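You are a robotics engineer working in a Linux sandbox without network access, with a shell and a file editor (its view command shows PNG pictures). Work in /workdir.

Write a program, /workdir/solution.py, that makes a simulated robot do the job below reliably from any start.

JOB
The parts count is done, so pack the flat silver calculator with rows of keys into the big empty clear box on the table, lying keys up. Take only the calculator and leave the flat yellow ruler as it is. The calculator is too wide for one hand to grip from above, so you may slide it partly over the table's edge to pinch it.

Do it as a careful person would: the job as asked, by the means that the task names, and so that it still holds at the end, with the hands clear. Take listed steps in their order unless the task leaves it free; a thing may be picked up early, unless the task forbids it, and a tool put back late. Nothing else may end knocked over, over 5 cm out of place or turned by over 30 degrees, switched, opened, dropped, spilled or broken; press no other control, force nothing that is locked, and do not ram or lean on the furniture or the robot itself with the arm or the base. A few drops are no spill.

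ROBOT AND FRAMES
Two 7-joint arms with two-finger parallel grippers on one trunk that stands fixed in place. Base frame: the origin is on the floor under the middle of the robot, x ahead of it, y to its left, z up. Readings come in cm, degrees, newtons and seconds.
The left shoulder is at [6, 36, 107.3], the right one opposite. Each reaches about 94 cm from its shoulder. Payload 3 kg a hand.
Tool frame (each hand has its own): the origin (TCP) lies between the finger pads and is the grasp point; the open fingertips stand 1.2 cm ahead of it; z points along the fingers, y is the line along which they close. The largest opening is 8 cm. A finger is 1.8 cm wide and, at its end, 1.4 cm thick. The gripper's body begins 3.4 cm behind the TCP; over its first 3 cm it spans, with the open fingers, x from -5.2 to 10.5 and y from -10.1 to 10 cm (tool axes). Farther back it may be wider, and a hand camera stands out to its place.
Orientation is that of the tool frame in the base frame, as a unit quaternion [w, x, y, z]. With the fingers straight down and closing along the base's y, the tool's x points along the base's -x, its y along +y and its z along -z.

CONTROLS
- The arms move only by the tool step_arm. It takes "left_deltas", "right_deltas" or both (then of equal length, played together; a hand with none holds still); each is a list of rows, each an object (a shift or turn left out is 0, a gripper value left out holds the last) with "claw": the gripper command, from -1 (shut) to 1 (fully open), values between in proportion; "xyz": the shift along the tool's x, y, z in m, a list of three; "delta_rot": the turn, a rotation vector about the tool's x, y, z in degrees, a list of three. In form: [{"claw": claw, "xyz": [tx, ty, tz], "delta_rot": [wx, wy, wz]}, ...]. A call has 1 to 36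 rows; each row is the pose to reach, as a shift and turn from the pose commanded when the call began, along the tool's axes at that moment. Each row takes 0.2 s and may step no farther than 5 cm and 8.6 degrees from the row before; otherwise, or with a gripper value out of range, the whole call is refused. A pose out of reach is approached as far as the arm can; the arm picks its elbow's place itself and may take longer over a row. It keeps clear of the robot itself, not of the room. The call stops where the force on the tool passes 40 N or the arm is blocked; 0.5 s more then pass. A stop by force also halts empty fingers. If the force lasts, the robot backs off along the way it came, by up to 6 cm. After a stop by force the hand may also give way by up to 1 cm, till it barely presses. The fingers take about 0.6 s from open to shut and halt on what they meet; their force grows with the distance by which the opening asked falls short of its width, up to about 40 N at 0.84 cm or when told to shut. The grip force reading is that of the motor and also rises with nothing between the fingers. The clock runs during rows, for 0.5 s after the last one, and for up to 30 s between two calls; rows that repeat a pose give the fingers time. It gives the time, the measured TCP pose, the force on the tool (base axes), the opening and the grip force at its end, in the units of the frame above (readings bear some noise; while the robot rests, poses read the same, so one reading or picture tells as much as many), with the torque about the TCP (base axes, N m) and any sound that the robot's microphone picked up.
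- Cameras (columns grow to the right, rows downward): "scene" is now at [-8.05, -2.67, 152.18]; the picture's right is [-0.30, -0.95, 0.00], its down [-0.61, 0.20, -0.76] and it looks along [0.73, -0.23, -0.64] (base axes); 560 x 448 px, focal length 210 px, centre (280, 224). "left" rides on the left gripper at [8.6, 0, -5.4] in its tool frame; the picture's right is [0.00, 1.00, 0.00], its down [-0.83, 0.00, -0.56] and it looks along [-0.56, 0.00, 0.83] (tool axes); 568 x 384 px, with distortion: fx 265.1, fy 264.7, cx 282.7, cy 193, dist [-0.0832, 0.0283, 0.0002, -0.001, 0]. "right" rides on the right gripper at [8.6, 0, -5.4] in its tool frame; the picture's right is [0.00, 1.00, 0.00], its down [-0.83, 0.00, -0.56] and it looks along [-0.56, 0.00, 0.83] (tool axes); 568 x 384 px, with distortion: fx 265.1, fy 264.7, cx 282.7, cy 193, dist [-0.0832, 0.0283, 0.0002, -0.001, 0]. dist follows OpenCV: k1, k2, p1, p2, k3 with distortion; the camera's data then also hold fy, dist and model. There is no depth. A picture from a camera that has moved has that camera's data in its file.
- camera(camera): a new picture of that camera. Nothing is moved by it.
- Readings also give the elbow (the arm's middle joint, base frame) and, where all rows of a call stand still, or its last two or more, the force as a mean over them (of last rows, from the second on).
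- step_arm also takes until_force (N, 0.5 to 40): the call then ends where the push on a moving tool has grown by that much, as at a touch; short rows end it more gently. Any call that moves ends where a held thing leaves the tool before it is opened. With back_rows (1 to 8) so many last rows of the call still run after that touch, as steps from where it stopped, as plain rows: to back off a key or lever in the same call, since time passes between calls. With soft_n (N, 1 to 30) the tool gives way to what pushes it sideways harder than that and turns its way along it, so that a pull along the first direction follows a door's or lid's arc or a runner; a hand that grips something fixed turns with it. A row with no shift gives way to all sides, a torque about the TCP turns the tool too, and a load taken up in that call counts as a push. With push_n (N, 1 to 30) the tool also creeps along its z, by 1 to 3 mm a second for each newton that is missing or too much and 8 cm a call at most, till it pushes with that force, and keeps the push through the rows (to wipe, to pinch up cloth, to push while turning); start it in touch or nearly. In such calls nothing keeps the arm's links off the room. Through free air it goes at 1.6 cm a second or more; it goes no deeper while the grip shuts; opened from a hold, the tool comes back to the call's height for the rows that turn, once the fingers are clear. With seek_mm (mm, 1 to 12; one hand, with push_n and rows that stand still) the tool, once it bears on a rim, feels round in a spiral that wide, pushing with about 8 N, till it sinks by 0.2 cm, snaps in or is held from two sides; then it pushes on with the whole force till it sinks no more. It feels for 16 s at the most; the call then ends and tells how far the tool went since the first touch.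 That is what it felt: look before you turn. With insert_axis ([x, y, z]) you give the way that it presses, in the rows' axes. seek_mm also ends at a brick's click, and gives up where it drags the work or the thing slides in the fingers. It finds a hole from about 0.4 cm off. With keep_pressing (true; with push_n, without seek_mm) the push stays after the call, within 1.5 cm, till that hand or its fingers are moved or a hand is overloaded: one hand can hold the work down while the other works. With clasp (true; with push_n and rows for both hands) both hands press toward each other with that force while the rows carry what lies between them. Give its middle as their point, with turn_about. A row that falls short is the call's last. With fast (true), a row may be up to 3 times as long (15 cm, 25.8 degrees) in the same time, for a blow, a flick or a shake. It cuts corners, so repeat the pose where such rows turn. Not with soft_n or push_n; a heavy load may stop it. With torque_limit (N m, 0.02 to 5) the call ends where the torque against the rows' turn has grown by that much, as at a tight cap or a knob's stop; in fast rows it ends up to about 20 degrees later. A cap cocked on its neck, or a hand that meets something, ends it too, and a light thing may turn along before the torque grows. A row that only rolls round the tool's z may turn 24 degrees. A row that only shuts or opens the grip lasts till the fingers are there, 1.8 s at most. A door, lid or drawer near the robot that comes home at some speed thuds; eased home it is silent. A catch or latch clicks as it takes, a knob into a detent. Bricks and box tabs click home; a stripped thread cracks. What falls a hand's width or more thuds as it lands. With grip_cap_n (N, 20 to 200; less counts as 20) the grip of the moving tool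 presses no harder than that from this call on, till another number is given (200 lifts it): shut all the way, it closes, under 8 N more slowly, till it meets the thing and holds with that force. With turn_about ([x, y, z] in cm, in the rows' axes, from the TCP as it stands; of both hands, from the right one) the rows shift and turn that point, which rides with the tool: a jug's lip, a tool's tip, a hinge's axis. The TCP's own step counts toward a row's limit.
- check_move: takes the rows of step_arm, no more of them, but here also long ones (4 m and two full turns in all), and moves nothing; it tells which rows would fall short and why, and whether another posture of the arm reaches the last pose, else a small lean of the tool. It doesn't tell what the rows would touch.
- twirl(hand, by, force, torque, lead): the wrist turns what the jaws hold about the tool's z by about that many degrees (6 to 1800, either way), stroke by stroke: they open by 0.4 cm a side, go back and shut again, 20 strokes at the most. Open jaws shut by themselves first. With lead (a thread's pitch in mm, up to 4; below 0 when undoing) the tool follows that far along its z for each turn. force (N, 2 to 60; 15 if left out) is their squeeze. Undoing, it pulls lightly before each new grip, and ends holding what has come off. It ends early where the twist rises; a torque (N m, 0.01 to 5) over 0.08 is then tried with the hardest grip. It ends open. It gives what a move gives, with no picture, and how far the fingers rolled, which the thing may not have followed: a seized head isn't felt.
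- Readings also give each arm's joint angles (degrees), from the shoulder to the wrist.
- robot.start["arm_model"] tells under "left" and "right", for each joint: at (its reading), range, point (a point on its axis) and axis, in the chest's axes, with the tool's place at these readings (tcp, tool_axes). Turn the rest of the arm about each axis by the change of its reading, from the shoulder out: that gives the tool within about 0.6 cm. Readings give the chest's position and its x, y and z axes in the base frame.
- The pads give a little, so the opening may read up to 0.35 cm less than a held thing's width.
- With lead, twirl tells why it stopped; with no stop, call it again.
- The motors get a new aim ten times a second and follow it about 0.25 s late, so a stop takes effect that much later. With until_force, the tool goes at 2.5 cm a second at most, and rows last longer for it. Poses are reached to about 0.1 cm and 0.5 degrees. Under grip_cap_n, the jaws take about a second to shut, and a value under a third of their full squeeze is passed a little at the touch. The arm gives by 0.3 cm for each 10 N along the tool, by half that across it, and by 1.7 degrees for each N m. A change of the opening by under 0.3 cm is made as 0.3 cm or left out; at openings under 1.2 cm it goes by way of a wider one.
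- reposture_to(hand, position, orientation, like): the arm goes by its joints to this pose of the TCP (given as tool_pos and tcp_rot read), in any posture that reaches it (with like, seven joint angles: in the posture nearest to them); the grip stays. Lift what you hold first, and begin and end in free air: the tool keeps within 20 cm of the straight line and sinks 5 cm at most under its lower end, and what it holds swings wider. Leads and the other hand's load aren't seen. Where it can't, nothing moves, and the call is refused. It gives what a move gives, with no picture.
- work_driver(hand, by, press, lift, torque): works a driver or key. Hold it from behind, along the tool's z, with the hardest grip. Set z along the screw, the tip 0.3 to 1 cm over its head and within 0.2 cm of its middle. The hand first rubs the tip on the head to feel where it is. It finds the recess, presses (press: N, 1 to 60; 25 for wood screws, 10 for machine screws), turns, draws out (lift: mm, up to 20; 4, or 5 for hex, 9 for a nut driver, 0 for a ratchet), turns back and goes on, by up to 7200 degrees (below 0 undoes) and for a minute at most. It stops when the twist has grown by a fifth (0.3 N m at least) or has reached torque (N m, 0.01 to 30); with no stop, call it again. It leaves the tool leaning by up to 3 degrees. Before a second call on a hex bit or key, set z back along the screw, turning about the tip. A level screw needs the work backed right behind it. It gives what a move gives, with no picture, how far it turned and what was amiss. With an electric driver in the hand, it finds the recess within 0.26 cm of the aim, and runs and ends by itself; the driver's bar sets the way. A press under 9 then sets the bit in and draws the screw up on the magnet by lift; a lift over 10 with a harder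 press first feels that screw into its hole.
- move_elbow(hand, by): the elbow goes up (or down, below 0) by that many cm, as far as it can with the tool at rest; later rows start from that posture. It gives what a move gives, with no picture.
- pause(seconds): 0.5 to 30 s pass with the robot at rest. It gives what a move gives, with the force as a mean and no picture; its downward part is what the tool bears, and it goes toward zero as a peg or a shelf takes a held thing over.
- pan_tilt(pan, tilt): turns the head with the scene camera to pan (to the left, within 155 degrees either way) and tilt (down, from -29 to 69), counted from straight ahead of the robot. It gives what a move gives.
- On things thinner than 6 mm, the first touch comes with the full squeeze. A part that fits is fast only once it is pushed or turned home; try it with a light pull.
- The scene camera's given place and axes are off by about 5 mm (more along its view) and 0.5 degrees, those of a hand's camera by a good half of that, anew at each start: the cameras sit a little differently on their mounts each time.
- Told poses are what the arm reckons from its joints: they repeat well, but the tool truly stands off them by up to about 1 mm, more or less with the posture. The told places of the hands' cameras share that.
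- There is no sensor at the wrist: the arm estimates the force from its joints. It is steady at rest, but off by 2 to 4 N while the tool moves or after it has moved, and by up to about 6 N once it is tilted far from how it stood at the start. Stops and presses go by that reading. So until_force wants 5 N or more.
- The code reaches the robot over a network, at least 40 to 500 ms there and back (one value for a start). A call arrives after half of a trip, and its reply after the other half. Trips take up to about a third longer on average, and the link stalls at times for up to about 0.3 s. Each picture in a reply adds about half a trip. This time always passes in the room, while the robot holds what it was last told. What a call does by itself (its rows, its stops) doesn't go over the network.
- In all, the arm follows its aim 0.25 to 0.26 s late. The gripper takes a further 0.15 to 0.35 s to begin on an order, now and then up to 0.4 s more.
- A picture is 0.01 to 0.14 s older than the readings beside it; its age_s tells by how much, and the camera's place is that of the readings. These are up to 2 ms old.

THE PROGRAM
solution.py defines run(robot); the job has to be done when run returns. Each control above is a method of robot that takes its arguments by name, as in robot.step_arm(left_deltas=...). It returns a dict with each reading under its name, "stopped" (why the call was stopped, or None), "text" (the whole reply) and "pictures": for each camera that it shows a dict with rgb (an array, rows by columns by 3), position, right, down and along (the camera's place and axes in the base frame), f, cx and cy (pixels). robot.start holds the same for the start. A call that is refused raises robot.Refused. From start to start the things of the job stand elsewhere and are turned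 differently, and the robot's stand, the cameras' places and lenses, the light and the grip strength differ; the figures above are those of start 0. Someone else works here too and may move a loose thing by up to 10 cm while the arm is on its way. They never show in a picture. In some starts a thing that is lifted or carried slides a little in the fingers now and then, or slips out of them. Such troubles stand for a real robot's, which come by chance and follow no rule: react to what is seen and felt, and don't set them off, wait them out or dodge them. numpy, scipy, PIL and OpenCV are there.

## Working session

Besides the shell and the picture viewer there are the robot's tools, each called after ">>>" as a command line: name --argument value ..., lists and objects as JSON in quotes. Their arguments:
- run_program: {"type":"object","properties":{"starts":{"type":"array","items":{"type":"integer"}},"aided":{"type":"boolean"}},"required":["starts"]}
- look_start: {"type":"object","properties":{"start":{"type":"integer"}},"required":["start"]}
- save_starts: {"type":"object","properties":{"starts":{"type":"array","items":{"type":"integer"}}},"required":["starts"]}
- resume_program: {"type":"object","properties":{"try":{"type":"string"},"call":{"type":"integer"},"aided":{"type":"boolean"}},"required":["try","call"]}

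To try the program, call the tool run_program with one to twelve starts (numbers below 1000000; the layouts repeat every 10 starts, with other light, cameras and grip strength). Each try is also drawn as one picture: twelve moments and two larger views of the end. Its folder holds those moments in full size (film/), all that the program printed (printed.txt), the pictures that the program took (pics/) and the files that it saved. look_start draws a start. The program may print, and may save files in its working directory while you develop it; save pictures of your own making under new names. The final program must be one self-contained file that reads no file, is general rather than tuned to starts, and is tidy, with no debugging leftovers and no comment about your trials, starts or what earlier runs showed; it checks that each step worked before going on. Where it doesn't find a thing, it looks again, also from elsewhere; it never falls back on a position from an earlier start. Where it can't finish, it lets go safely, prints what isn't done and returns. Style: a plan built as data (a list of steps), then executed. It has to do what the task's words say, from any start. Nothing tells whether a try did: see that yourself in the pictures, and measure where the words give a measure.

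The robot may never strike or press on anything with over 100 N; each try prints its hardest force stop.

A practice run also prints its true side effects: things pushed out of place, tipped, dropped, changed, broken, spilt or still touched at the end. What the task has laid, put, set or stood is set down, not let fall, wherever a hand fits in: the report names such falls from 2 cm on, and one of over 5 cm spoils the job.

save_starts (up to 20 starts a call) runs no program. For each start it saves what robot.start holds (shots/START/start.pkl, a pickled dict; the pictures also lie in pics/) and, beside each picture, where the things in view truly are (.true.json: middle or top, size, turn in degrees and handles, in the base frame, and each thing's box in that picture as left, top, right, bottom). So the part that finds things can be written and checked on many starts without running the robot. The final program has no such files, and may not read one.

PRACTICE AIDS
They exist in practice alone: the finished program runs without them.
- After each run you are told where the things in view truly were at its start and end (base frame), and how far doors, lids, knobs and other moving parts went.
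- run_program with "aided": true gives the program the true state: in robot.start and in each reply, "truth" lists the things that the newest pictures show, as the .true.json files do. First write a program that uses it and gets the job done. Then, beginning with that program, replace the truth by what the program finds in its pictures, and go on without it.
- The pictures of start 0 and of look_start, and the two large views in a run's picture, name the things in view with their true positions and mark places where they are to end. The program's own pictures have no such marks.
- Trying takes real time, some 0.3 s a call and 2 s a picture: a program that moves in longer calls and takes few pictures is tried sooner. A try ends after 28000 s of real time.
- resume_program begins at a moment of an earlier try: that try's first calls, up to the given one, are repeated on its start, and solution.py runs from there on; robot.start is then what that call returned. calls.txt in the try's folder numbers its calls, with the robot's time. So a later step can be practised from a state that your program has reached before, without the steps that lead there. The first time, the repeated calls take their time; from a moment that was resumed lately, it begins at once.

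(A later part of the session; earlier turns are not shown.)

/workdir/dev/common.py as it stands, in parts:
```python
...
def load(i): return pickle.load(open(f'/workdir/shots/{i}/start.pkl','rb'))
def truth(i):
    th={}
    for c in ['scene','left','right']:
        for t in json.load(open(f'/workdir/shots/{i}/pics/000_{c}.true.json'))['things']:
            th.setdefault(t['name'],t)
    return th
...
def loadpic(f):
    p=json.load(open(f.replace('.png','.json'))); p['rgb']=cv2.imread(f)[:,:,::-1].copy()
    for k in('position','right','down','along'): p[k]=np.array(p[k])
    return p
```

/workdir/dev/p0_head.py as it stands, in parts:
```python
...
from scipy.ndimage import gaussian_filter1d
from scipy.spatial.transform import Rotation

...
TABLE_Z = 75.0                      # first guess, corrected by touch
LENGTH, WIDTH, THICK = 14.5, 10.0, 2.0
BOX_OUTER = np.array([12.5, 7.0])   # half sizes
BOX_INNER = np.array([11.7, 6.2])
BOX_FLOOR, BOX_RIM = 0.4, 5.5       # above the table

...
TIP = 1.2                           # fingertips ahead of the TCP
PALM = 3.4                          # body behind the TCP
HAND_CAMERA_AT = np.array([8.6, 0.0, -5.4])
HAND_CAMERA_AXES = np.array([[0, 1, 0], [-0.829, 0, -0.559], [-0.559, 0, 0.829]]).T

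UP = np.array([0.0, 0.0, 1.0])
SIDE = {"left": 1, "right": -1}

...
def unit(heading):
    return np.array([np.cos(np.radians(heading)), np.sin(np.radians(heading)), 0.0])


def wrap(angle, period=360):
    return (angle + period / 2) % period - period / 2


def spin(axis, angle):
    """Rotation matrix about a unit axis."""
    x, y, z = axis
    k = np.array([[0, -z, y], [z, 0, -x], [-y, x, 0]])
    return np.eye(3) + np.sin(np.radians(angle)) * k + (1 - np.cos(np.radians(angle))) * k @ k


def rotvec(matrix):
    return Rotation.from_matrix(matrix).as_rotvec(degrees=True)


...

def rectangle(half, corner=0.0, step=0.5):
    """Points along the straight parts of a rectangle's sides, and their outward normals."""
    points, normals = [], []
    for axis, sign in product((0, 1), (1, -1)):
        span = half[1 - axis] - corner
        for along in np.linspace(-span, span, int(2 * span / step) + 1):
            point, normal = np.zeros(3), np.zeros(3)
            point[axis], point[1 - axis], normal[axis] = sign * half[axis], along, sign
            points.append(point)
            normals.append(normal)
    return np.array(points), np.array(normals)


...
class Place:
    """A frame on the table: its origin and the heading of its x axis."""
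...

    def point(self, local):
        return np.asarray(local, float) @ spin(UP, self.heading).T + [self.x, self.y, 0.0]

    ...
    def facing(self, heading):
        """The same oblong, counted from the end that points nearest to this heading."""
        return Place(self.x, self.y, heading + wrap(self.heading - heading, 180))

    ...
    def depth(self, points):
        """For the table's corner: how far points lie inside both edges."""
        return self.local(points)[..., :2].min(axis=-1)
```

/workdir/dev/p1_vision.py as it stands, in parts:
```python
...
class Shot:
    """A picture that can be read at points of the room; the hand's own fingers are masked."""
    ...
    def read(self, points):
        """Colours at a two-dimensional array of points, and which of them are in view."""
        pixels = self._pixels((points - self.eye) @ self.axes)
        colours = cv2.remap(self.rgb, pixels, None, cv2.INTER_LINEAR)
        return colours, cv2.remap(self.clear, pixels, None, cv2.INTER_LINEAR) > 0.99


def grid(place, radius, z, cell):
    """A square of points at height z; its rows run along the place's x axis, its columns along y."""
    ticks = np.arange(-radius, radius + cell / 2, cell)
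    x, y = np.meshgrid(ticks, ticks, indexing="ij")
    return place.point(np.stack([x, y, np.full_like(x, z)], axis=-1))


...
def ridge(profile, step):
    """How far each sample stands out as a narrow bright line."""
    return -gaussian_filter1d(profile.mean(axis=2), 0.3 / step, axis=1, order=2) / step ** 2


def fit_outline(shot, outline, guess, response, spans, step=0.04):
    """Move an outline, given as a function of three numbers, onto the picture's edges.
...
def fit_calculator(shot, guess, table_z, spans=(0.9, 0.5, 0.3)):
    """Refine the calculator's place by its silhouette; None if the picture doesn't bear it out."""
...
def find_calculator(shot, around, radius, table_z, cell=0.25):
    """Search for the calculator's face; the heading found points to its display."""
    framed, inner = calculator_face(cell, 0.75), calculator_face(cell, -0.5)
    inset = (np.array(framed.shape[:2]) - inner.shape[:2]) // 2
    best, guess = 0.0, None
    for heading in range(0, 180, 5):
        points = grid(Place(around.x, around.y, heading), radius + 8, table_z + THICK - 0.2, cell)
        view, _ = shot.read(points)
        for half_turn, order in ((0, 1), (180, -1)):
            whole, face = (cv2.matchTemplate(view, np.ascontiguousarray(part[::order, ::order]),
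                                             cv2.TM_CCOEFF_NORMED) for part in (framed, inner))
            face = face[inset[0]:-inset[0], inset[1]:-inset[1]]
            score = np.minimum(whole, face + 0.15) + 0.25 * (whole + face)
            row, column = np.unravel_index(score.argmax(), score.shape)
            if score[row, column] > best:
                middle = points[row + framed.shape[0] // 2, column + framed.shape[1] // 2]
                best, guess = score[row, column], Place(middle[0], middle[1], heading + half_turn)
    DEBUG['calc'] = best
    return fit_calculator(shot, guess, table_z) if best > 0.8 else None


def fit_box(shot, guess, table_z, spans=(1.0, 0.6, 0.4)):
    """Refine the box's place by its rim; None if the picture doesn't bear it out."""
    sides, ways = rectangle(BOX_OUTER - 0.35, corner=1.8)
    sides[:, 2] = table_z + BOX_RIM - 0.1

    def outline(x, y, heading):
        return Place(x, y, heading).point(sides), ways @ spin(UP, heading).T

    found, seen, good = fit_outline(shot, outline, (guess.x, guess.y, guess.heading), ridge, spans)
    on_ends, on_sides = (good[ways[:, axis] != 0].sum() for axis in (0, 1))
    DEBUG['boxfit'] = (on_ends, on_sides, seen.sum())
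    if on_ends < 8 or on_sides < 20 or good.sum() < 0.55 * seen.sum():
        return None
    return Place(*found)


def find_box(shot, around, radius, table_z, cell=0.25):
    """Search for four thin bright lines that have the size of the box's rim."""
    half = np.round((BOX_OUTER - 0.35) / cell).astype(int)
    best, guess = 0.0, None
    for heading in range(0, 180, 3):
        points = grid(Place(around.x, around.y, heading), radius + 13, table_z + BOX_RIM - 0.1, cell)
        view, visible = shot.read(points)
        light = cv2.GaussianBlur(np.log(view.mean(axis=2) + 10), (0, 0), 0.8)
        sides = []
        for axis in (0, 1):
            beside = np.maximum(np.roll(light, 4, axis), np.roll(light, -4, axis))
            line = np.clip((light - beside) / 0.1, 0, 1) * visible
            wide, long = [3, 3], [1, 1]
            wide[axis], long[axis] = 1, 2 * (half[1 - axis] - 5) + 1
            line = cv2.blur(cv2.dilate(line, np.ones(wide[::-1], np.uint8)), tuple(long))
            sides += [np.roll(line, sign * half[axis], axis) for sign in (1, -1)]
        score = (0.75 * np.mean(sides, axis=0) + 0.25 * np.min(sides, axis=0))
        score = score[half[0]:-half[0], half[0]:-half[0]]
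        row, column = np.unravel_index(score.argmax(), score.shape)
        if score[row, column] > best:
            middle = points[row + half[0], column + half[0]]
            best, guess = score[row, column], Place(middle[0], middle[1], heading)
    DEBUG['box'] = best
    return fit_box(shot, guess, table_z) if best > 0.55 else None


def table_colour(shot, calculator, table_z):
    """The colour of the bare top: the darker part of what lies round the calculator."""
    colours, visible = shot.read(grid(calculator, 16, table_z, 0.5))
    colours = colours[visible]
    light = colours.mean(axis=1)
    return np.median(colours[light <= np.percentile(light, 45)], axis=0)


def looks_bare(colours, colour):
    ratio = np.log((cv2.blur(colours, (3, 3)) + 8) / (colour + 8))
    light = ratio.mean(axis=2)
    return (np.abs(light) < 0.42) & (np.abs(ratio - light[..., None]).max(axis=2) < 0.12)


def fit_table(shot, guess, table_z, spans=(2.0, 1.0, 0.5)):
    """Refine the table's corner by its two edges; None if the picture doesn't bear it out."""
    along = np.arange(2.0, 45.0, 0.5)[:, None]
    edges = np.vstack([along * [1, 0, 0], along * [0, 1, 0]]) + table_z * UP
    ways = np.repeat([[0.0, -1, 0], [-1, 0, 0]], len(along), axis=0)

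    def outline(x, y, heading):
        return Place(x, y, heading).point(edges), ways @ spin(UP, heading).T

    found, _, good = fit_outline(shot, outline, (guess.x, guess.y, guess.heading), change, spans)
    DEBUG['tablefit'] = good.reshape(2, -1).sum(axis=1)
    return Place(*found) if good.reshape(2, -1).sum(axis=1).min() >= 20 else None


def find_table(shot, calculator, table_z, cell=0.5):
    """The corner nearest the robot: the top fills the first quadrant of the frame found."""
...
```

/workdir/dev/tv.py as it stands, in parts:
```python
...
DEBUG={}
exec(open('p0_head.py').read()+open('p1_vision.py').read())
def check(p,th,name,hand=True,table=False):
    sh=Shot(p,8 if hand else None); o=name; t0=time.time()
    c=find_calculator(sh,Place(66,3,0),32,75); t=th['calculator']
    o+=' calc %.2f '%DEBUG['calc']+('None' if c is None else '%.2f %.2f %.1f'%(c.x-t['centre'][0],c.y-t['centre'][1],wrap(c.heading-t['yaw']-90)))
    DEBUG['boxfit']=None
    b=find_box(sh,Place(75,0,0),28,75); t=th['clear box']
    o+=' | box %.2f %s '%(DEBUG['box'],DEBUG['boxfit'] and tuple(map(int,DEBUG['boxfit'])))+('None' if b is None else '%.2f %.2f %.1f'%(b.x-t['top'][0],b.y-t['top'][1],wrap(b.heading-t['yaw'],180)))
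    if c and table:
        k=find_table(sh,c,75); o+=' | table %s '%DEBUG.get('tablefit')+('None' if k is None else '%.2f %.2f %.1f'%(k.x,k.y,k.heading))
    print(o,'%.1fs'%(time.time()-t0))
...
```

```bash
cd /workdir/dev; cat > rim.py <<'E'
from tv import *
np.set_printoptions(linewidth=200,precision=2,suppress=True)
for f,i in[('../runs/004_start1/pics/018_right.png',1),('../runs/004_start1/pics/009_left.png',1),('../runs/004_start1/pics/013_right.png',1),('../runs/004_start0/pics/018_right.png',0),('../runs/004_start0/pics/004_left.png',0)]:
    sh=Shot(loadpic(f),8); t=truth(i)['clear box']; pl=Place(*t['top'][:2],t['yaw'])
    s,w=rectangle(BOX_OUTER,2); s[:,2]=80.45; off=np.arange(-2,2,0.02)
    col,vis=sh.read(pl.point(s[:,None]+off[:,None]*w[:,None])); r=ridge(col,0.02); o=[]
    for ax,sg in product((0,1),(1,-1)):
        m=(w[:,ax]==sg)&vis.all(1); o.append(off[40:-40][r[m].mean(0)[40:-40].argmax()] if m.any() else np.nan)
    print(np.array(o),np.array([o[0]+o[1],o[2]+o[3]])/2,sh.eye-pl.point([0,0,80]))
print(col[(w[:,1]==1)].mean((0,2))[::10].round())
E
python3 rim.py
```

```text
[ 0.1   0.3  -0.02  0.2 ] [0.2  0.09] [-0.01 -0.16 29.45]
[ 0.36  0.1  -0.02  0.24] [0.23 0.11] [ 0.08 -0.01 29.22]
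[-0.16  0.44 -0.18  0.36] [0.14 0.09] [-16.73  12.1   48.06]
[0.1  0.18 0.1  0.  ] [0.14 0.05] [ 0.04  0.02 29.51]
[-0.18  0.32 -0.44  0.54] [0.07 0.05] [-21.73  15.79  47.94]
[ 82.  82.  82.  82.  82.  86. 120. 169. 185. 165. 142. 136. 134. 127. 112.  88.  65.  59.  59.  59.]
```

```bash
cd /workdir/dev; python3 - <<'E'
s=open('p0_head.py').read()
s=s.replace("""BOX_OUTER = np.array([12.5, 7.0])   # half sizes
BOX_INNER = np.array([11.7, 6.2])
""","""BOX_INNER = np.array([11.7, 6.2])   # half sizes: the hollow,
BOX_LIP = np.array([12.65, 7.1])    # the middle of the rim,
BOX_OUTER = np.array([12.9, 7.4])   # and its outside
""")
open('p0_head.py','w').write(s)
s=open('p1_vision.py').read()
s=s.replace("BOX_OUTER - 0.35","BOX_LIP")
s=s.replace("score = np.minimum(whole, face + 0.15) + 0.25 * (whole + face)","score = 0.25 * whole + 0.75 * np.minimum(whole, face)")
s=s.replace("if best > 0.8 else None","if best > 0.55 else None")
s=s.replace("""    found, _, good = fit_outline(shot, outline, (guess.x, guess.y, guess.heading), change, spans)
    DEBUG['tablefit'] = good.reshape(2, -1).sum(axis=1)
    return Place(*found) if good.reshape(2, -1).sum(axis=1).min() >= 20 else None""","""    found, seen, good = fit_outline(shot, outline, (guess.x, guess.y, guess.heading), change, spans)
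    seen, good = seen.reshape(2, -1).sum(axis=1), good.reshape(2, -1).sum(axis=1)
    DEBUG['tablefit'] = good, seen
    return Place(*found) if (good >= np.maximum(25, 0.6 * seen)).all() else None""")
open('p1_vision.py','w').write(s)
E
sed -i "s/| table %s '%DEBUG.get('tablefit')/| table %s '%np.array(DEBUG.get('tablefit')).ravel()/" tv.py
python3 tv.py ../runs/004_start0 ../runs/004_start1 0 4 6 8
```

```text
s/004_left.png calc 0.80 -0.00 -0.23 -0.2 | box 0.91 (40, 88, 132) 0.21 -0.52 -0.5 | table [77 73 86 73] 49.85 6.92 -45.5 3.9s
s/006_left.png calc 0.77 -0.03 -0.16 -0.4 | box 0.50 None None | table [64 61 71 61] 49.92 6.94 -45.5 3.8s
s/009_left.png calc 0.74 -0.12 -0.07 -0.3 | box 0.86 (23, 88, 132) -0.22 -0.42 -0.8 | table [27 15 78 53] None 3.9s
/013_right.png calc 0.78 -0.17 0.00 0.2 | box 0.69 (30, 76, 107) 0.17 -0.17 -0.1 | table [75 86 86 86] 49.54 7.02 -45.0 4.3s
/016_right.png calc 0.72 -0.20 0.10 0.1 | box 0.39 None None | table [79 53 86 53] 49.55 7.12 -45.1 4.1s
/018_right.png calc 0.66 -0.43 0.22 0.6 | box 0.85 (37, 88, 132) -0.06 0.02 -0.1 | table [32 21 78 52] None 4.0s
/022_scene.png calc 0.51 None | box 0.85 (32, 84, 132) 0.89 0.88 0.3 3.6s
s/004_left.png calc 0.84 0.16 -0.06 -0.5 | box 1.00 (44, 88, 132) 0.44 -0.06 0.3 | table [78 80 86 80] 42.73 7.02 -44.9 3.9s
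s/006_left.png calc 0.83 0.14 -0.05 -0.5 | box 0.32 None None | table [46 55 55 56] 42.65 7.07 -44.9 4.0s
s/009_left.png calc 0.47 None | box 1.00 (44, 88, 132) 0.13 0.13 0.2 3.6s
/013_right.png calc 0.83 0.18 -0.17 -1.0 | box 1.00 (44, 88, 132) 0.28 -0.32 -0.1 | table [78 85 86 86] 42.76 7.06 -45.3 3.6s
/015_right.png calc 0.83 0.12 -0.22 -0.8 | box 0.33 None None | table [79 85 86 86] 42.66 7.04 -45.3 3.2s
/018_right.png calc 0.48 None | box 1.00 (44, 88, 132) 0.10 -0.10 -0.2 3.1s
/022_scene.png calc 0.67 1.19 -0.34 0.2 | box 1.00 (44, 69, 132) 1.61 -0.45 1.1 | table [79 83 86 86] 42.21 6.71 -45.3 3.3s
0left calc 0.52 None | box 0.34 None None 3.3s
0right calc 0.79 -0.16 -0.11 -1.8 | box 0.50 None None 3.4s
0scene calc 0.52 None | box 0.84 (28, 79, 132) 0.90 0.68 0.4 3.4s
4left calc 0.80 -0.55 0.26 -0.3 | box 0.35 None None 3.3s
4right calc 0.78 -0.27 -0.30 0.4 | box 0.48 None None 4.0s
4scene calc 0.69 0.85 0.57 1.1 | box 0.93 (35, 87, 132) 1.28 0.89 -0.0 3.3s
6left calc 0.69 -0.70 0.03 -0.6 | box 0.33 None None 3.4s
6right calc 0.72 -0.26 0.22 -0.3 | box 0.59 (22, 75, 97) -0.27 0.34 0.8 3.5s
6scene calc 0.67 -0.46 0.44 -0.5 | box 0.94 (41, 68, 132) -0.41 0.33 0.4 3.4s
8left calc 0.75 -0.00 -0.14 -2.6 | box 0.34 None None 3.5s
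8right calc 0.80 0.09 -0.17 1.4 | box 0.67 (40, 54, 94) 0.33 -0.05 -0.3 3.6s
8scene calc 0.67 0.54 0.68 0.0 | box 1.00 (42, 88, 132) 0.86 0.53 -0.2 3.4s
```

```bash
cd /workdir/dev; python3 - <<'E'
s=open('p0_head.py').read()
s=s.replace("from scipy.spatial.transform import Rotation","from scipy.spatial import cKDTree\nfrom scipy.spatial.transform import Rotation")
s=s.replace("""UP = np.array([0.0, 0.0, 1.0])
""","""# How the job is done.
OVERHANG = 4.6                      # of the calculator over the table's edge
BITE = 1.4                          # from its free end to the TCP
PRESS_AT = 5.9                      # from its middle to the fingers that slide it
PRESS_FORCE = 12.0
PRESS_OPENING = 7.0
CRADLE_OPENING = 7.0                # while the near end rides down on the lower finger

UP = np.array([0.0, 0.0, 1.0])
ACROSS = np.array([0.0, 1.0, 0.0])
""")
s=s.replace('''def rectangle(''','''def frame(origin=(0, 0, 0), axes=np.eye(3)):
    matrix = np.eye(4)
    matrix[:3, :3], matrix[:3, 3] = axes, origin
    return matrix


def carried(pose, points):
    """Points given in a frame, as seen from outside it."""
    return np.asarray(points, float) @ pose[:3, :3].T + pose[:3, 3]


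def raised(pose, height):
    return frame(height * UP) @ pose


def between(first, last, share):
    turn = Rotation.from_rotvec(share * rotvec(first[:3, :3].T @ last[:3, :3]), degrees=True)
    return frame(first[:3, 3] + share * (last[:3, 3] - first[:3, 3]), first[:3, :3] @ turn.as_matrix())


def apart(first, last):
    """The distance and the angle between two poses."""
    return (np.linalg.norm(last[:3, 3] - first[:3, 3]),
            np.linalg.norm(rotvec(first[:3, :3].T @ last[:3, :3])))


def subdivide(poses, cm, degrees):
    """Poses after the first one, evenly spaced along the way through all of them."""
    legs = [max(*np.divide(apart(a, b), (cm, degrees)), 1e-6) for a, b in zip(poses, poses[1:])]
    marks = np.concatenate([[0.0], np.cumsum(legs)])
    path = []
    for mark in np.linspace(0, marks[-1], int(np.ceil(marks[-1])) + 1)[1:]:
        leg = min(np.searchsorted(marks, mark) - 1, len(legs) - 1)
        path.append(between(poses[leg], poses[leg + 1], (mark - marks[leg]) / legs[leg]))
    return path


def fingers_down(point, heading):
    """The hand's camera rides behind the fingers and looks along the heading."""
    return frame(point, spin(UP, heading) @ np.diag([-1.0, 1.0, -1.0]))


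def camera_pose(eye, target, heading):
    """The tool pose that aims its camera at a target, the picture's top toward the heading."""
    along = np.subtract(target, eye) / np.linalg.norm(np.subtract(target, eye))
    right = np.cross(along, unit(heading))
    right /= np.linalg.norm(right)
    axes = np.column_stack([right, np.cross(along, right), along]) @ HAND_CAMERA_AXES.T
    axes = Rotation.from_matrix(axes).as_matrix()
    return frame(eye - axes @ HAND_CAMERA_AT, axes)


def rectangle(''')
s=s.replace('''    def point(self, local):''','''    def frame(self, z):
        return frame((self.x, self.y, z), spin(UP, self.heading))

    def point(self, local):''')
open('p0_head.py','w').write(s)
s=open('p1_vision.py').read()
s+='''
def find_clutter(shot, calculator, box, table, table_z, cell=0.5):
    """Where other things lie on the table, and where they would be at the height of the hand's body."""
    points = grid(calculator, 38, table_z, cell)
    view, visible = shot.read(points)
    colour = table_colour(shot, calculator, table_z)
    taken = ~looks_bare(view, colour) & (view.mean(axis=2) > colour.mean()) & visible
    taken = cv2.morphologyEx(taken.astype(np.uint8), cv2.MORPH_OPEN, np.ones((3, 3), np.uint8)) > 0
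    points = points[taken & (table.depth(points) > 1.0)]

    def on_ray(height):
        return points + (shot.eye - points) * height / (shot.eye[2] - table_z)

    for place, half, top in ((calculator, (LENGTH / 2, WIDTH / 2), THICK), (box, BOX_OUTER, BOX_RIM)):
        for height in (0, top / 2, top):
            points = points[(np.abs(place.local(on_ray(height))[:, :2]) > np.add(half, 1.0)).any(axis=1)]
    low = np.vstack([on_ray(3.0), box.point(rectangle(BOX_OUTER)[0])])
    return low[:, :2], on_ray(7.0)[:, :2]

'''
open('p1_vision.py','w').write(s)
E
cat > p2_arm.py <<'E'

# -------------------------------------------------------------------- arms

class Trouble(Exception):
    """A step did not come out as it should."""


class Chain:
    """An arm's kinematics, to tell ahead which postures do the job."""
    STRETCHED = 30.0  # the elbow's reading at full reach

    def __init__(self, start, hand):
        model = start["arm_model"][hand]
        chest = frame(start["chest position"], np.array(start["chest axes"]).T)
        self.rest = np.array(model["at"], float)
        self.low, self.high = np.array(model["range"], float).T
        self.low[3] = self.STRETCHED
        self.points = carried(chest, model["point"])
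        self.axes = np.array(model["axis"]) @ chest[:3, :3].T
        self.axes /= np.linalg.norm(self.axes, axis=1, keepdims=True)
        self.tool = chest @ frame(model["tcp"], Rotation.from_matrix(np.array(model["tool_axes"]).T).as_matrix())

    def forward(self, joints):
        pose, points, axes = np.eye(4), [], []
        for point, axis, angle in zip(self.points, self.axes, joints - self.rest):
            points.append(carried(pose, point))
            axes.append(pose[:3, :3] @ axis)
            turn = spin(axis, angle)
            pose = pose @ frame(point - turn @ point, turn)
        return pose @ self.tool, np.array(points), np.array(axes)

    def solve(self, pose, joints, rounds=30):
        """Joint angles for a pose, near the given ones and eased off their limits; or None."""
        for count in range(rounds):
            now, points, axes = self.forward(joints)
            error = np.concatenate([(pose - now)[:3, 3] / 30, np.radians(rotvec(pose[:3, :3] @ now[:3, :3].T))])
            easing = count < rounds // 3
            if not easing and np.linalg.norm(error) < 2e-3:
                return joints if points[3, 2] > self.points[0, 2] - 5 else None
            slopes = np.vstack([np.cross(axes, now[:3, 3] - points).T / 30, axes.T])
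            inverse = slopes.T @ np.linalg.inv(slopes @ slopes.T + 1e-3 * np.eye(6))
            move = inverse @ error
            if easing:
                push = np.exp((self.low - joints) / 20) - np.exp((joints - self.high) / 20)
                move += (np.eye(7) - inverse @ slopes) @ push * 0.5
            joints = np.clip(joints + np.degrees(move) / max(1, np.abs(move).max() / 0.5), self.low, self.high)
        return None

    def room(self, joints):
        """The least angle that any joint has left."""
        return min((joints - self.low).min(), (self.high - joints).min())

    def postures(self, pose):
        """Elbow-up postures for a pose, with the wrist turned in different ways."""
        found = []
        for roll, twist in product((-130, 50), (-100, 0, 100)):
            joints = self.solve(pose, np.array([0, 40, 0, 110, twist, 60, roll], float), rounds=45)
            if joints is not None and all(np.abs(joints - other)[4:].max() > 50 for other in found):
                found.append(joints)
        return found

    def trace(self, joints, poses):
        """The least room at the joints along a way that begins in this posture; negative if it fails."""
        least = self.room(joints)
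        for pose in subdivide([self.forward(joints)[0], *poses], 10, 20):
            joints = self.solve(pose, joints, rounds=15)
            if joints is None:
                return -1.0
            least = min(least, self.room(joints))
        return least


class Rig:
    """The robot's controls, with its latest readings."""

    def __init__(self, robot):
        self.robot, self.state = robot, dict(robot.start)
        self.arms = {hand: Arm(self, hand) for hand in SIDE}

    def call(self, control, **arguments):
        try:
            reply = getattr(self.robot, control)(**arguments)
        except self.robot.Refused as refusal:
            raise Trouble(f"{control} was refused: {refusal}") from refusal
        self.state.update(reply)
        return reply


class Arm:
    def __init__(self, rig, hand):
        self.rig, self.hand = rig, hand
        self.chain = Chain(rig.state, hand)

    def reading(self, name):
        return np.array(self.rig.state[f"{self.hand}_{name}"], float)

    @property
    def pose(self):
        return frame(self.reading("tool_pos"), Rotation.from_quat(np.roll(self.reading("tcp_rot"), -1)).as_matrix())

    def look(self):
        picture = self.rig.call("camera", camera=self.hand)["pictures"][self.hand]
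        return Shot(picture, float(self.reading("opening")))

    def rows(self, path, openings=None):
        back = np.linalg.inv(self.pose)
        rows = [{"xyz": (step[:3, 3] / 100).tolist(), "delta_rot": rotvec(step[:3, :3]).tolist()}
                for step in (back @ pose for pose in path)]
        if openings is not None:
            for row, opening in zip(rows, np.broadcast_to(openings, len(rows))):
                row["claw"] = float(np.clip(opening / 4 - 1, -1, 1))
        return rows

    def play(self, path, openings=None, **options):
        """Run one call of rows; tells why it was stopped, or None."""
        return self.rig.call("step_arm", **{f"{self.hand}_deltas": self.rows(path, openings)}, **options)["stopped"]

    def move(self, *poses, opening=None, cm=4.0, degrees=7.0, within=1.5, **options):
        """Go through poses; a stop or a pose not reached is trouble."""
        path = subdivide([self.pose, *poses], cm, degrees)
        count = min(36, int(170 / degrees))
        for first in range(0, len(path), count):
            stopped = self.play(path[first:first + count], opening, **options)
            if stopped:
                raise Trouble(f"the {self.hand} arm was stopped: {stopped}")
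        distance, angle = apart(self.pose, poses[-1])
        if distance > within or angle > 4 * within:
            raise Trouble(f"the {self.hand} arm fell {distance:.1f} cm and {angle:.0f} degrees short")

    def touch(self, pose, force=6.0):
        """Creep toward a pose; tells whether something was met."""
        return bool(self.play(subdivide([self.pose, pose], 0.3, 2)[:36], until_force=force))

    def set_jaws(self, opening, rows=4):
        self.play([self.pose] * rows, opening)

    def swing(self, pose, joints=None):
        """Go to a pose by the joints, through free air, into the given or else the handiest posture."""
        now = self.reading("joint angles")
        if joints is None:
            options = self.chain.postures(pose)
            if not options:
                raise Trouble(f"the {self.hand} arm can't reach {pose[:3, 3].round()}")
            joints = max(options, key=lambda q: min(self.chain.room(q), 25) - 0.03 * np.abs(q - now).sum())
        reply = self.rig.call("reposture_to", hand=self.hand, position=pose[:3, 3].tolist(), like=joints.tolist(),
                              orientation=np.roll(Rotation.from_matrix(pose[:3, :3]).as_quat(), 1).tolist())
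        if reply["stopped"]:
            raise Trouble(f"the {self.hand} arm was stopped: {reply['stopped']}")

    def rise(self, z):
        if self.pose[2, 3] < z - 1:
            self.move(raised(self.pose, z - self.pose[2, 3]), within=8)

    def park(self):
        home = fingers_down((42, 48 * SIDE[self.hand], 108), 0)
        if max(apart(self.pose, home)) > 3:
            self.swing(home)

E
cat > p3_plan.py <<'E'

# ---------------------------------------------------------------- planning
#
# The calculator's own frame has its origin in the middle, x along its length
# away from the pinching hand and z out of the keys. A grip is the tool's pose
# in that frame. Ways into the box are first laid out in the box's frame, with
# x toward its far wall and z counted from the table.

def nominal_grip(roll, skew):
    """A pinch on the middle of the near end; roll (1 or -1) tells which finger is on top."""
    along, over = unit(roll * skew), roll * UP
    return frame((BITE - LENGTH / 2, 0, 0), np.column_stack([np.cross(over, along), over, along]))


def leaning(foot, z, tilt):
    """The calculator's pose with its far lower edge at (foot, 0, z) and its near end raised."""
    return frame((foot, 0, z), spin(ACROSS, tilt)) @ frame((-LENGTH / 2, 0, THICK / 2))


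def hand_clearance(tool, opening, points):
    """The least distance from the hand's body and fingers to the points."""
    gap = opening / 2
    blocks = [((-5.2, -10.1, -14), (5.2, 10.1, -PALM)), ((0, -4, -14), (10.5, 4, -PALM))]
    blocks += [((-1, gap, -PALM), (1, gap + thick, end)) for thick, end in ((1.5, TIP), (2.0, -0.6), (2.6, -1.4))]
    local = carried(np.linalg.inv(tool), points)
    local[:, 1] = np.abs(local[:, 1])
    low, high = np.array(blocks).transpose(1, 0, 2)[:, :, None]
    outside = np.maximum(low - local, local - high)
    return (np.linalg.norm(np.maximum(outside, 0), axis=2) + np.minimum(outside.max(axis=2), 0)).min()


RIM_POINTS = np.vstack([rectangle(half)[0] for half in (BOX_INNER, BOX_OUTER)]) + BOX_RIM * UP


def cradle(grip, foot, tilt, pitch, under, opening):
    """The tool pose whose lower finger reaches by `under` past the leaning calculator's near edge."""
    edge = carried(leaning(foot, BOX_FLOOR, tilt), (-LENGTH / 2, grip[1, 3], -THICK / 2))
    axes = spin(ACROSS, pitch) @ grip[:3, :3]
    along, over = spin(ACROSS, pitch) @ (1, 0, 0), spin(ACROSS, pitch) @ UP
    return frame(edge + under * along + opening / 2 * over - TIP * axes[:, 2], axes)


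@dataclass
class Lowering:
    """How the calculator goes into the box, as tool poses in the box's frame."""
    hover: np.ndarray
    stand: np.ndarray
    poses: list
    openings: list
    away: np.ndarray
    drop: float  # of the calculator's middle, once its near edge leaves the finger


def plan_lowering(grip, pitch, margin=0.55):
    """Stand the far edge on the floor, then let the near edge down as far as the rim allows.

    The hand's body stays above and outside the near wall while the lower finger
    dips in behind the calculator and finally draws back from under it.
    """
    reach_under = carried(grip, (0, 0, TIP))[0] + LENGTH / 2
    rest_under = min(1.2, reach_under)

    def clear(pose, opening):
        return hand_clearance(pose, opening, RIM_POINTS) >= margin

    for end_tilt, near in product(np.arange(10.0, 36.0, 1.5), np.arange(-9.0, -3.5, 0.25)):
        foot = near + LENGTH * np.cos(np.radians(end_tilt))
        resting = cradle(grip, foot, end_tilt, pitch, 0.9, CRADLE_OPENING)
        free = frame(-1.1 * (spin(ACROSS, pitch) @ UP) * [1, 0, 0.6]) @ resting
        if foot > BOX_INNER[0] - 2.5 or not (clear(resting, CRADLE_OPENING) and clear(free, CRADLE_OPENING)):
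            continue
        for tilt in np.arange(46.0, 63.0, 2.0):
            stand = leaning(foot, BOX_FLOOR, tilt) @ grip
            openings = [2.4, 3.5, 4.7, 5.9] + [CRADLE_OPENING] * 19
            poses = [cradle(grip, foot, tilt, tilt, reach_under, opening) for opening in openings[:5]]
            poses += [cradle(grip, foot, tilt, tilt + 6 * share, reach_under + share * (rest_under - reach_under),
                             CRADLE_OPENING) for share in (0.33, 0.67, 1)]
            poses += [cradle(grip, foot, tilt + share * (end_tilt - tilt), tilt + 6 + share * (pitch - tilt - 6),
                             rest_under + share * (0.9 - rest_under), CRADLE_OPENING)
                      for share in np.linspace(0, 1, 12)[1:]]
            poses += [between(resting, free, share) for share in (0.25, 0.5, 0.75, 1)]
            if clear(raised(stand, -0.4), THICK) and all(map(clear, poses, openings)):
                return Lowering(raised(stand, BOX_RIM + 2.5), stand, poses, openings, free @ frame((0, 0, -7)),
                                LENGTH / 2 * np.sin(np.radians(end_tilt - 3)))
    return None


def edge_place(table, edge, along):
    """Where the calculator overhangs the table's right (0) or left (1) edge, heading inward."""
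    local = (along, LENGTH / 2 - OVERHANG, 0) if edge == 0 else (LENGTH / 2 - OVERHANG, along, 0)
    return Place(*table.point(local)[:2], table.heading + (90 if edge == 0 else 0))


def press_pose(calculator, table_z):
    """Both fingertips on top of the calculator, across its far end."""
    return fingers_down(calculator.point((PRESS_AT, 0, table_z + THICK + TIP)), calculator.heading)


def slide_places(first, last, detour, early_turn, count=16):
    """The calculator's places on a curved slide; early_turn tells how much of the turn comes first."""
    ends = np.array([[first.x, first.y], [last.x, last.y]])
    places = []
    for share in np.linspace(0, 1, count + 1):
        x, y = ends[0] + share * (ends[1] - ends[0]) + 4 * share * (1 - share) * np.asarray(detour)
        turned = np.interp(share, (0, 0.5, 1), (0, early_turn, 1))
        places.append(Place(x, y, first.heading + turned * wrap(last.heading - first.heading)))
    return places


class SlidePlanner:
    """Rates slides by their length, by the table left under the calculator and by the room to other things."""
    BODY = rectangle((LENGTH / 2, WIDTH / 2), corner=0.3, step=1.5)[0]
    HAND = np.vstack([rectangle((4.5, 10.2), step=1.5)[0] + (PRESS_AT + 0.5, 0, 0),
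                      rectangle((3.0, 2.5), step=1.5)[0] + (PRESS_AT - 7.5, 0, 0)])
    FINGERS = np.array([(PRESS_AT, WIDTH / 2, 0), (PRESS_AT, -WIDTH / 2, 0)])

    def __init__(self, table, low, tall):
        self.table = table
        self.low, self.tall = (cKDTree(np.vstack([points, [(1e3, 1e3)]])) for points in (low, tall))

    def cost(self, places):
        def swept(points):
            return np.array([place.point(points) for place in places])

        def room(tree, points):
            return tree.query(swept(points)[..., :2], distance_upper_bound=4)[0].min(axis=1)

        lacks = [(room(self.low, self.BODY), 2.0), (room(self.tall, self.HAND), 2.5),
                 (self.table.depth(swept(self.FINGERS)).min(axis=1), 2.0),
                 (self.table.depth(swept([(0, 0, 0)]))[:, 0], LENGTH / 2 - OVERHANG - 0.1)]
        risk = sum(np.maximum(wanted - found, 0) ** 2 for found, wanted in lacks)
        way = sum(a.distance(b) + abs(b.heading - a.heading) / 12 for a, b in zip(places, places[1:]))
        return 0.25 * way + 4 * risk.max() + 12 * risk.mean()

    def options(self, calculator, goal):
        """The best slide for each end of the calculator that may be pressed, the cheaper first."""
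        detours = [(0, 0, 0)] + [self.table.point(way) - self.table.point((0, 0, 0))
                                 for way in ((3, 0, 0), (0, 3, 0), (-3, 0, 0), (3, 3, 0), (6, 0, 0), (0, 6, 0))]
        found = []
        for half_turn in (0, 180):
            first = Place(calculator.x, calculator.y, calculator.heading + half_turn)
            if abs(wrap(goal.heading - first.heading)) < 140:
                slides = [slide_places(first, goal, detour[:2], early)
                          for detour, early in product(detours, (0.15, 0.5, 0.85))]
                found.append(min(((self.cost(slide), slide) for slide in slides), key=lambda rated: rated[0]))
        return sorted(found, key=lambda rated: rated[0])


def approach_poses(pinch, table_z):
    """From free air beside the table down to the level of the calculator, short of its end."""
    ready = pinch @ frame((0, 0, -7))
    return [raised(ready, table_z + 24 - ready[2, 3]), ready]


def lift_poses(calculator, grip, table_z, tilt=50):
    """Off the table, tilted up about the far edge till the hand's body is over the top, then up."""
    stages = [(1.5, 0), (1.8, tilt / 3), (2.1, 2 * tilt / 3), (2.5, tilt), (9.0, tilt)]
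    return [calculator.frame(table_z) @ leaning(LENGTH / 2, z, angle) @ grip for z, angle in stages]


@dataclass
class Method:
    """Which hand pinches how, at which place on the table's edge, and from which end it enters the box."""
    hand: str
    grip: np.ndarray
    pitch: float
    goal: Place
    box_heading: float
    posture: np.ndarray
    cost: float


def choose_method(arms, calculator, box, table, planner, table_z):
    """The cheapest way that one arm can follow from the pinch to the release; None if there is none."""
    goals = []
    for edge in (0, 1):
        rated = [(planner.options(calculator, goal)[0][0], along, goal)
                 for along in (10, 13, 16, 19, 22, 26) for goal in [edge_place(table, edge, along)]]
        goals += [(cost, goal) for cost, _, goal in sorted(rated)[:2]]
    best = None
    for (skew, pitch), roll in product(((0, 66), (0, 58), (12, 62), (24, 62), (24, 54)), (1, -1)):
        grip = nominal_grip(roll, skew)
        lowering = plan_lowering(grip, pitch)
        base_cost = skew / 3 + 8 * lowering.drop
        for (hand, arm), half_turn in product(arms.items(), (0, 180)):
            heading = wrap(box.heading + half_turn)
            if abs(heading) > 125 or (best and base_cost + min(cost for cost, _ in goals) > best.cost):
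                continue
            inside = [Place(box.x, box.y, heading).frame(table_z) @ pose
                      for pose in (lowering.hover, lowering.stand, lowering.poses[-1], lowering.away)]
            if not arm.chain.postures(inside[2]):
                continue
            for slide_cost, goal in goals:
                cost = base_cost + slide_cost + abs(heading - goal.heading) / 30
                if best and cost > best.cost:
                    continue
                pinch = goal.frame(table_z + THICK / 2) @ grip
                above, ready = approach_poses(pinch, table_z)
                way = [ready, pinch, *lift_poses(goal, grip, table_z), *inside]
                for posture in arm.chain.postures(above):
                    room = arm.chain.trace(posture, way)
                    total = cost + max(22 - room, 0) ** 2 / 16
                    if room > 2 and (best is None or total < best.cost):
                        best = Method(hand, grip, pitch, goal, heading, posture, total)
    return best

E
cat > tp.py <<'E'
import sys,time
from tv import *
exec(open('p2_arm.py').read()+open('p3_plan.py').read())
np.set_printoptions(linewidth=200,precision=1,suppress=True)
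CORN={0:(49.7,7),1:(42.7,7),2:(39.2,10.5),3:(46.3,10.5),4:(46.3,17.6),5:(42.7,7),6:(49.7,14),7:(46.3,10.5),8:(46.3,3.5),9:(39.2,10.5)}
class A: pass
if __name__=='__main__':
  for skew,pitch in((0,74),(0,66),(0,58),(12,62),(24,62),(24,54)):
    t0=time.time(); g=nominal_grip(1,skew); l=plan_lowering(g,pitch)
    c=l.stand@np.linalg.inv(g)
    print(skew,pitch,'drop %.2f'%l.drop,'foot',carried(c,(7.25,0,-1)),'tilt',rotvec(c[:3,:3]),'tip',carried(l.poses[-1],(0,-3.5,1.2)),'%.1fs'%(time.time()-t0))
  s=load(0); arms={}
  for h in SIDE: arms[h]=A(); arms[h].chain=Chain(s,h)
  for i in range(10):
    th=truth(i); t0=time.time()
    c=Place(*th['calculator']['centre'][:2],th['calculator']['yaw']+90); b=Place(*th['clear box']['top'][:2],th['clear box']['yaw']); tb=Place(*CORN[i],-45)
    br=Place(*th['hand brush']['centre'][:2],45).point(rectangle((14.2,1.8))[0])[:,:2] if 'hand brush' in th else np.zeros((0,2))
    pl=SlidePlanner(tb,np.vstack([br,b.point(rectangle(BOX_OUTER)[0])[:,:2]]),br)
    m=choose_method(arms,c,b,tb,pl,75)
    if m is None: print(i,None); continue
    o=pl.options(c,m.goal)[0]
    print(i,m.hand,'roll',m.grip[2,1],'skew %.0f'%np.degrees(np.arcsin(m.grip[1,2])),m.pitch,tb.local([m.goal.x,m.goal.y,0])[:2],m.box_heading,m.posture,'cost %.1f slide %.1f turn %.0f'%(m.cost,o[0],o[1][-1].heading-o[1][0].heading),'%.1fs'%(time.time()-t0))
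E
python3 tp.py
```

```text
0 74 drop 1.45 foot [7.3 0.  0.4] tilt [ 0. 46.  0.] tip [-7.6  0.   3. ] 0.0s
0 66 drop 2.00 foot [7.  0.  0.4] tilt [ 0. 48.  0.] tip [-7.4  0.   4. ] 0.0s
0 58 drop 2.36 foot [6.4 0.  0.4] tilt [ 0. 48.  0.] tip [-7.5  0.   4.7] 0.0s
12 62 drop 2.72 foot [ 4.9 -0.   0.4] tilt [ 0. 52. -0.] tip [-8.8  0.   5.4] 0.1s
24 62 drop 3.06 foot [ 3.8 -0.   0.4] tilt [-0. 54. -0.] tip [-9.5  0.   6.1] 0.1s
24 54 drop 3.23 foot [ 3.6 -0.   0.4] tilt [-0. 54. -0.] tip [-9.4  0.   6.4] 0.1s
0 right roll 1.0 skew 12 62 [26.   2.7] 45.0 [-15.4  14.1  17.3 136.4 119.1  70.4 -66.3] cost 47.2 slide 21.4 turn 78 3.0s
1 right roll 1.0 skew 24 62 [ 2.6 10. ] -92.0 [  58.2   39.6   22.7   99.   -94.7  105.2 -133.4] cost 69.1 slide 31.4 turn 50 6.2s
2 left roll 1.0 skew 0 66 [19.   2.6] -104.0 [120.4  70.9 -69.   98.4 -23.5  75.3  23.3] cost 26.0 slide 5.0 turn 84 2.6s
3 left roll 1.0 skew 0 66 [16.   2.7] -93.0 [115.5  71.5 -69.7  98.7 -24.9  70.   23.4] cost 56.0 slide 35.4 turn 87 2.7s
4 left roll -1.0 skew -12 62 [19.   2.6] 48.0 [  43.4   28.4   19.   115.9  -92.8   99.  -127. ] cost 53.4 slide 27.4 turn 89 3.3s
5 right roll 1.0 skew 12 62 [26.   2.7] 51.0 [-14.7   5.   16.2 149.3 121.2  74.6 -68.8] cost 50.8 slide 24.9 turn 81 3.0s
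6 right roll 1.0 skew 24 54 [19.   2.7] 65.0 [ -6.8  15.6  20.6 134.5 118.2  69.2 -66.1] cost 55.2 slide 3.1 turn -27 6.3s
7 left roll -1.0 skew -12 62 [ 2.6 10. ] -32.0 [-18.1  -4.9   7.1 162.3 110.6  82.3 -68.7] cost 71.9 slide 39.2 turn 54 3.5s
8 right roll 1.0 skew 0 66 [ 2.6 10. ] -26.0 [  63.8   54.7   13.2   70.2  -82.7  117.6 -141.4] cost 19.6 slide 1.7 turn -25 2.0s
9 left roll -1.0 skew -12 62 [10.   2.6] 59.0 [  49.3   24.1   27.6  124.2  -80.8  108.7 -121. ] cost 32.5 slide 6.3 turn 135 4.7s
```

```bash
cd /workdir/dev; cat > p4_job.py <<'E'

# --------------------------------------------------------------------- job

class Job:
    def __init__(self, robot):
        self.rig = Rig(robot)
        self.table_z = TABLE_Z
        self.arm = self.rig.arms["right"]

    def survey(self):
        self.rig.arms["left"].park()
        self.arm.swing(camera_pose((63, 3, 128), (66, 3, 75), 0))
        shot = self.arm.look()
        self.calculator = find_calculator(shot, Place(66, 3, 0), 30, self.table_z)
        self.box = find_box(shot, Place(78, -3, 0), 24, self.table_z)
        self.table = find_table(shot, self.calculator, self.table_z)
        self.planner = SlidePlanner(self.table, *find_clutter(shot, self.calculator, self.box, self.table, self.table_z))
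        LOG(self, 'survey', self.calculator, self.box, self.table)

    def choose(self):
        self.method = choose_method(self.rig.arms, self.calculator, self.box, self.table, self.planner, self.table_z)
        LOG(self, 'method', self.method)
        for hand, arm in self.rig.arms.items():
            if hand != self.method.hand:
                arm.park()
        self.arm = self.rig.arms[self.method.hand]

    def slide(self):
        arm = self.arm
        _, places = self.planner.options(self.calculator, self.method.goal)[0]
        press = press_pose(places[0], self.table_z)
        way = [press_pose(place, self.table_z) for place in places]
        above = raised(press, 20)
        arm.swing(above, max(arm.chain.postures(above), key=lambda q: arm.chain.trace(q, way)))
        arm.move(raised(press, 8), opening=PRESS_OPENING)
        LOG(self, 'hover', fit_calculator(arm.look(), places[0], self.table_z))
        arm.move(raised(press, 1.5))
        arm.touch(raised(press, -1.2))
        self.table_z = arm.pose[2, 3] - TIP - THICK
        LOG(self, 'touch', self.table_z, fit_calculator(arm.look(), places[0], self.table_z))
        way = [press_pose(place, self.table_z) for place in places]
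        arm.play([way[0]] * 3, push_n=PRESS_FORCE)
        arm.move(*way[1:], cm=0.8, degrees=3.5, push_n=PRESS_FORCE)
        arm.move(raised(way[-1], 1.5), cm=0.5)
        arm.move(raised(way[-1], 20) @ frame((4, 0, 0)))
        self.calculator = fit_calculator(arm.look(), places[-1], self.table_z)
        LOG(self, 'slid', self.calculator, places[-1])

    def pinch(self):
        arm = self.arm
        pinch = self.calculator.frame(self.table_z + THICK / 2) @ self.method.grip
        above, ready = approach_poses(pinch, self.table_z)
        arm.swing(above, self.method.posture)
        arm.move(ready, opening=6)
        arm.move(ready)
        arm.look()
        arm.move(pinch, cm=1.5)
        arm.look()
        arm.set_jaws(0, 6)
        arm.look()
        self.grip = self.method.grip
        LOG(self, 'pinched')

    def carry(self):
        arm = self.arm
        self.lowering = plan_lowering(self.grip, self.method.pitch)
        self.box = self.box.facing(self.method.box_heading)
        lift = lift_poses(self.calculator, self.grip, self.table_z)
        arm.move(*lift, cm=1.5, degrees=4)
        arm.look()
        LOG(self, 'lifted')
        arm.move(self.box.frame(self.table_z) @ self.lowering.hover, cm=2, degrees=5)
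        LOG(self, 'hover', fit_box(arm.look(), self.box, self.table_z))

    def place(self):
        arm, low, base = self.arm, self.lowering, self.box.frame(self.table_z)
        arm.move(base @ raised(low.stand, 1.5), cm=1)
        met = arm.touch(base @ raised(low.stand, -0.4), 5)
        LOG(self, 'stood', met, arm.pose[2, 3] - (base @ low.stand)[2, 3])
        arm.look()
        for a, b in ((0, 5), (5, 8), (8, 13), (13, 19), (19, 21), (21, 23)):
            stopped = arm.play([base @ pose for pose in low.poses[a:b]], low.openings[a:b])
            LOG(self, 'lower', b, stopped)
            arm.look()
        arm.move(base @ low.away, cm=1.5)
        LOG(self, 'away')
        arm.rise(100)
        arm.look()


def run(robot):
    job = Job(robot)
    for step in (job.survey, job.choose, job.slide, job.pinch, job.carry, job.place):
        step()
E
cat > dbg.py <<'E'

DEBUG = {}
np.set_printoptions(linewidth=250, precision=2, suppress=True)
def LOG(job, *what):
    import re
    arm = job.arm; st = job.rig.state
    line = f"[{st['time_s']}] " + ' '.join(str(w) for w in what)
    line = re.sub(r'np\.float64\(([^)]*)\)', r'\1', line); line = re.sub(r'(\d\.\d\d)\d+', r'\1', line); line = re.sub(r'\s+', ' ', line)
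    line += f"\n      {arm.hand} p={arm.pose[:3,3]} q={arm.reading('joint angles').round().astype(int)} F={arm.reading('wrist_force')} open={arm.reading('opening')}"
    if 'truth' in job.rig.robot.start:
        T = {t['name']: t for t in job.rig.robot.camera(camera=arm.hand).get('truth', [])}
        c = T.get('calculator'); b = T.get('clear box')
        if c: line += f"\n      TRUE calc {c['centre']} yaw+90={c['yaw']+90} tilt={c['tilt']} z={c['foot_top_z']} in tool={carried(np.linalg.inv(arm.pose), c['centre'])}"
        if b: line += f" box {b['top']} {b['yaw']}"
    with open('log.txt', 'a') as f: f.write(line + '\n')
E
cat > mk.sh <<'E'
cd /workdir/dev; cat p0_head.py p1_vision.py p2_arm.py p3_plan.py p4_job.py dbg.py > ../solution.py; python3 -m py_compile ../solution.py
E
sh mk.sh
```

```text
(no output)
```

>>> run_program --starts '[2]' --aided true

```text
start 2: the program crashed; ended at 6 s after 3 calls; force stops 0; side effects: none; picture: runs/005_start2/film.png
truly, at the start (base frame, cm): calculator middle [49.6, 9.2, 76.0], turned 51.0 degrees; clear box top [72.1, -3.7, 75.4], turned 76.0 degrees; ruler middle [118.3, 37.4, 75.1], turned 159.0 degrees; hand brush middle [63.5, 28.5, 78.9], turned 45.0 degrees; finished cord lock middle [82.6, -30.3, 76.0], turned 114.0 degrees; finished cord lock middle [83.9, -27.3, 76.0], turned 143.0 degrees; kitchen scale middle [86.8, 20.7, 75.9], turned -45.0 degrees; big clear box middle [72.1, -3.7, 77.7], turned 76.0 degrees; kitchen scale tare button middle [84.6, 10.7, 76.9], slid to -0.0 (shut 0.0, open 0.2); cord lock button middle [84.5, -32.2, 76.0], slid to -0.0 (shut 0.0, open 0.4); finished cord lock middle [84.4, -33.0, 76.0], turned 171.0 degrees; cord lock button middle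 [85.8, -25.0, 76.0], slid to -0.0 (shut 0.0, open 0.4); finished cord lock middle [86.0, -29.2, 76.0], turned 120.0 degrees; finished cord lock middle [86.5, -24.6, 76.0], turned -63.0 degrees; finished cord lock middle [88.4, -26.4, 76.0], turned 131.0 degrees; cord lock button middle [89.0, -25.9, 76.0], slid to -0.0 (shut 0.0, open 0.4)
truly, at the end (base frame, cm): calculator middle [49.6, 9.2, 76.0], turned 51.0 degrees; clear box top [72.1, -3.7, 75.4], turned 76.0 degrees; ruler middle [118.3, 37.4, 75.1], turned 159.0 degrees; hand brush middle [63.5, 28.5, 78.9], turned 45.0 degrees; big clear box middle [72.1, -3.7, 77.7], turned 76.0 degrees
truly, parts that move: kitchen scale tare button slides from 0 (shut) to 2 (open) mm: -0 at the start, -0 to -0 on the way, -0 at the end; cord lock button slides from 0 (shut) to 4 (open) mm: -0 at the start, -0 to -0 on the way, -0 at the end
Traceback (most recent call last):
  File "solution.py", line 870, in run
    step()
    ~~~~^^
  File "solution.py", line 793, in survey
    self.planner = SlidePlanner(self.table, *find_clutter(shot, self.calculator, self.box, self.table, self.table_z))
                                             ~~~~~~~~~~~~^^^^^^^^^^^^^^^^^^^^^^^^^^^^^^^^^^^^^^^^^^^^^^^^^^^^^^^^^^^
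  File "solution.py", line 402, in find_clutter
    points = points[taken & (table.depth(points) > 1.0)]
                             ^^^^^^^^^^^
AttributeError: 'NoneType' object has no attribute 'depth'
```

```bash
cd /workdir/dev; python3 tv.py ../runs/005_start2; cat > tb.py <<'E'
from tv import *
f=sys.argv[1]; p=loadpic(f); sh=Shot(p,8)
c=find_calculator(sh,Place(66,3,0),30,75); col=table_colour(sh,c,75); print(col)
v,vis=sh.read(grid(Place(c.x,c.y,-45),40,75,0.2))
m=looks_bare(v,col)&vis
cv2.imwrite('m.png',np.hstack([np.pad(p['rgb'],((0,17),(0,0),(0,0))),v.astype(np.uint8),np.repeat(m[...,None],3,2).astype(np.uint8)*255])[:,:,::-1])
E
python3 tb.py $(ls ../runs/005_start2/pics/*.png | tail -1)
```

```text
/004_right.png calc 0.80 0.25 0.08 0.3 | box 1.00 (22, 88, 132) 0.11 -0.21 0.0 | table [37 19 86 85] None 4.0s
[57.660156 46.132812 51.774414]
```

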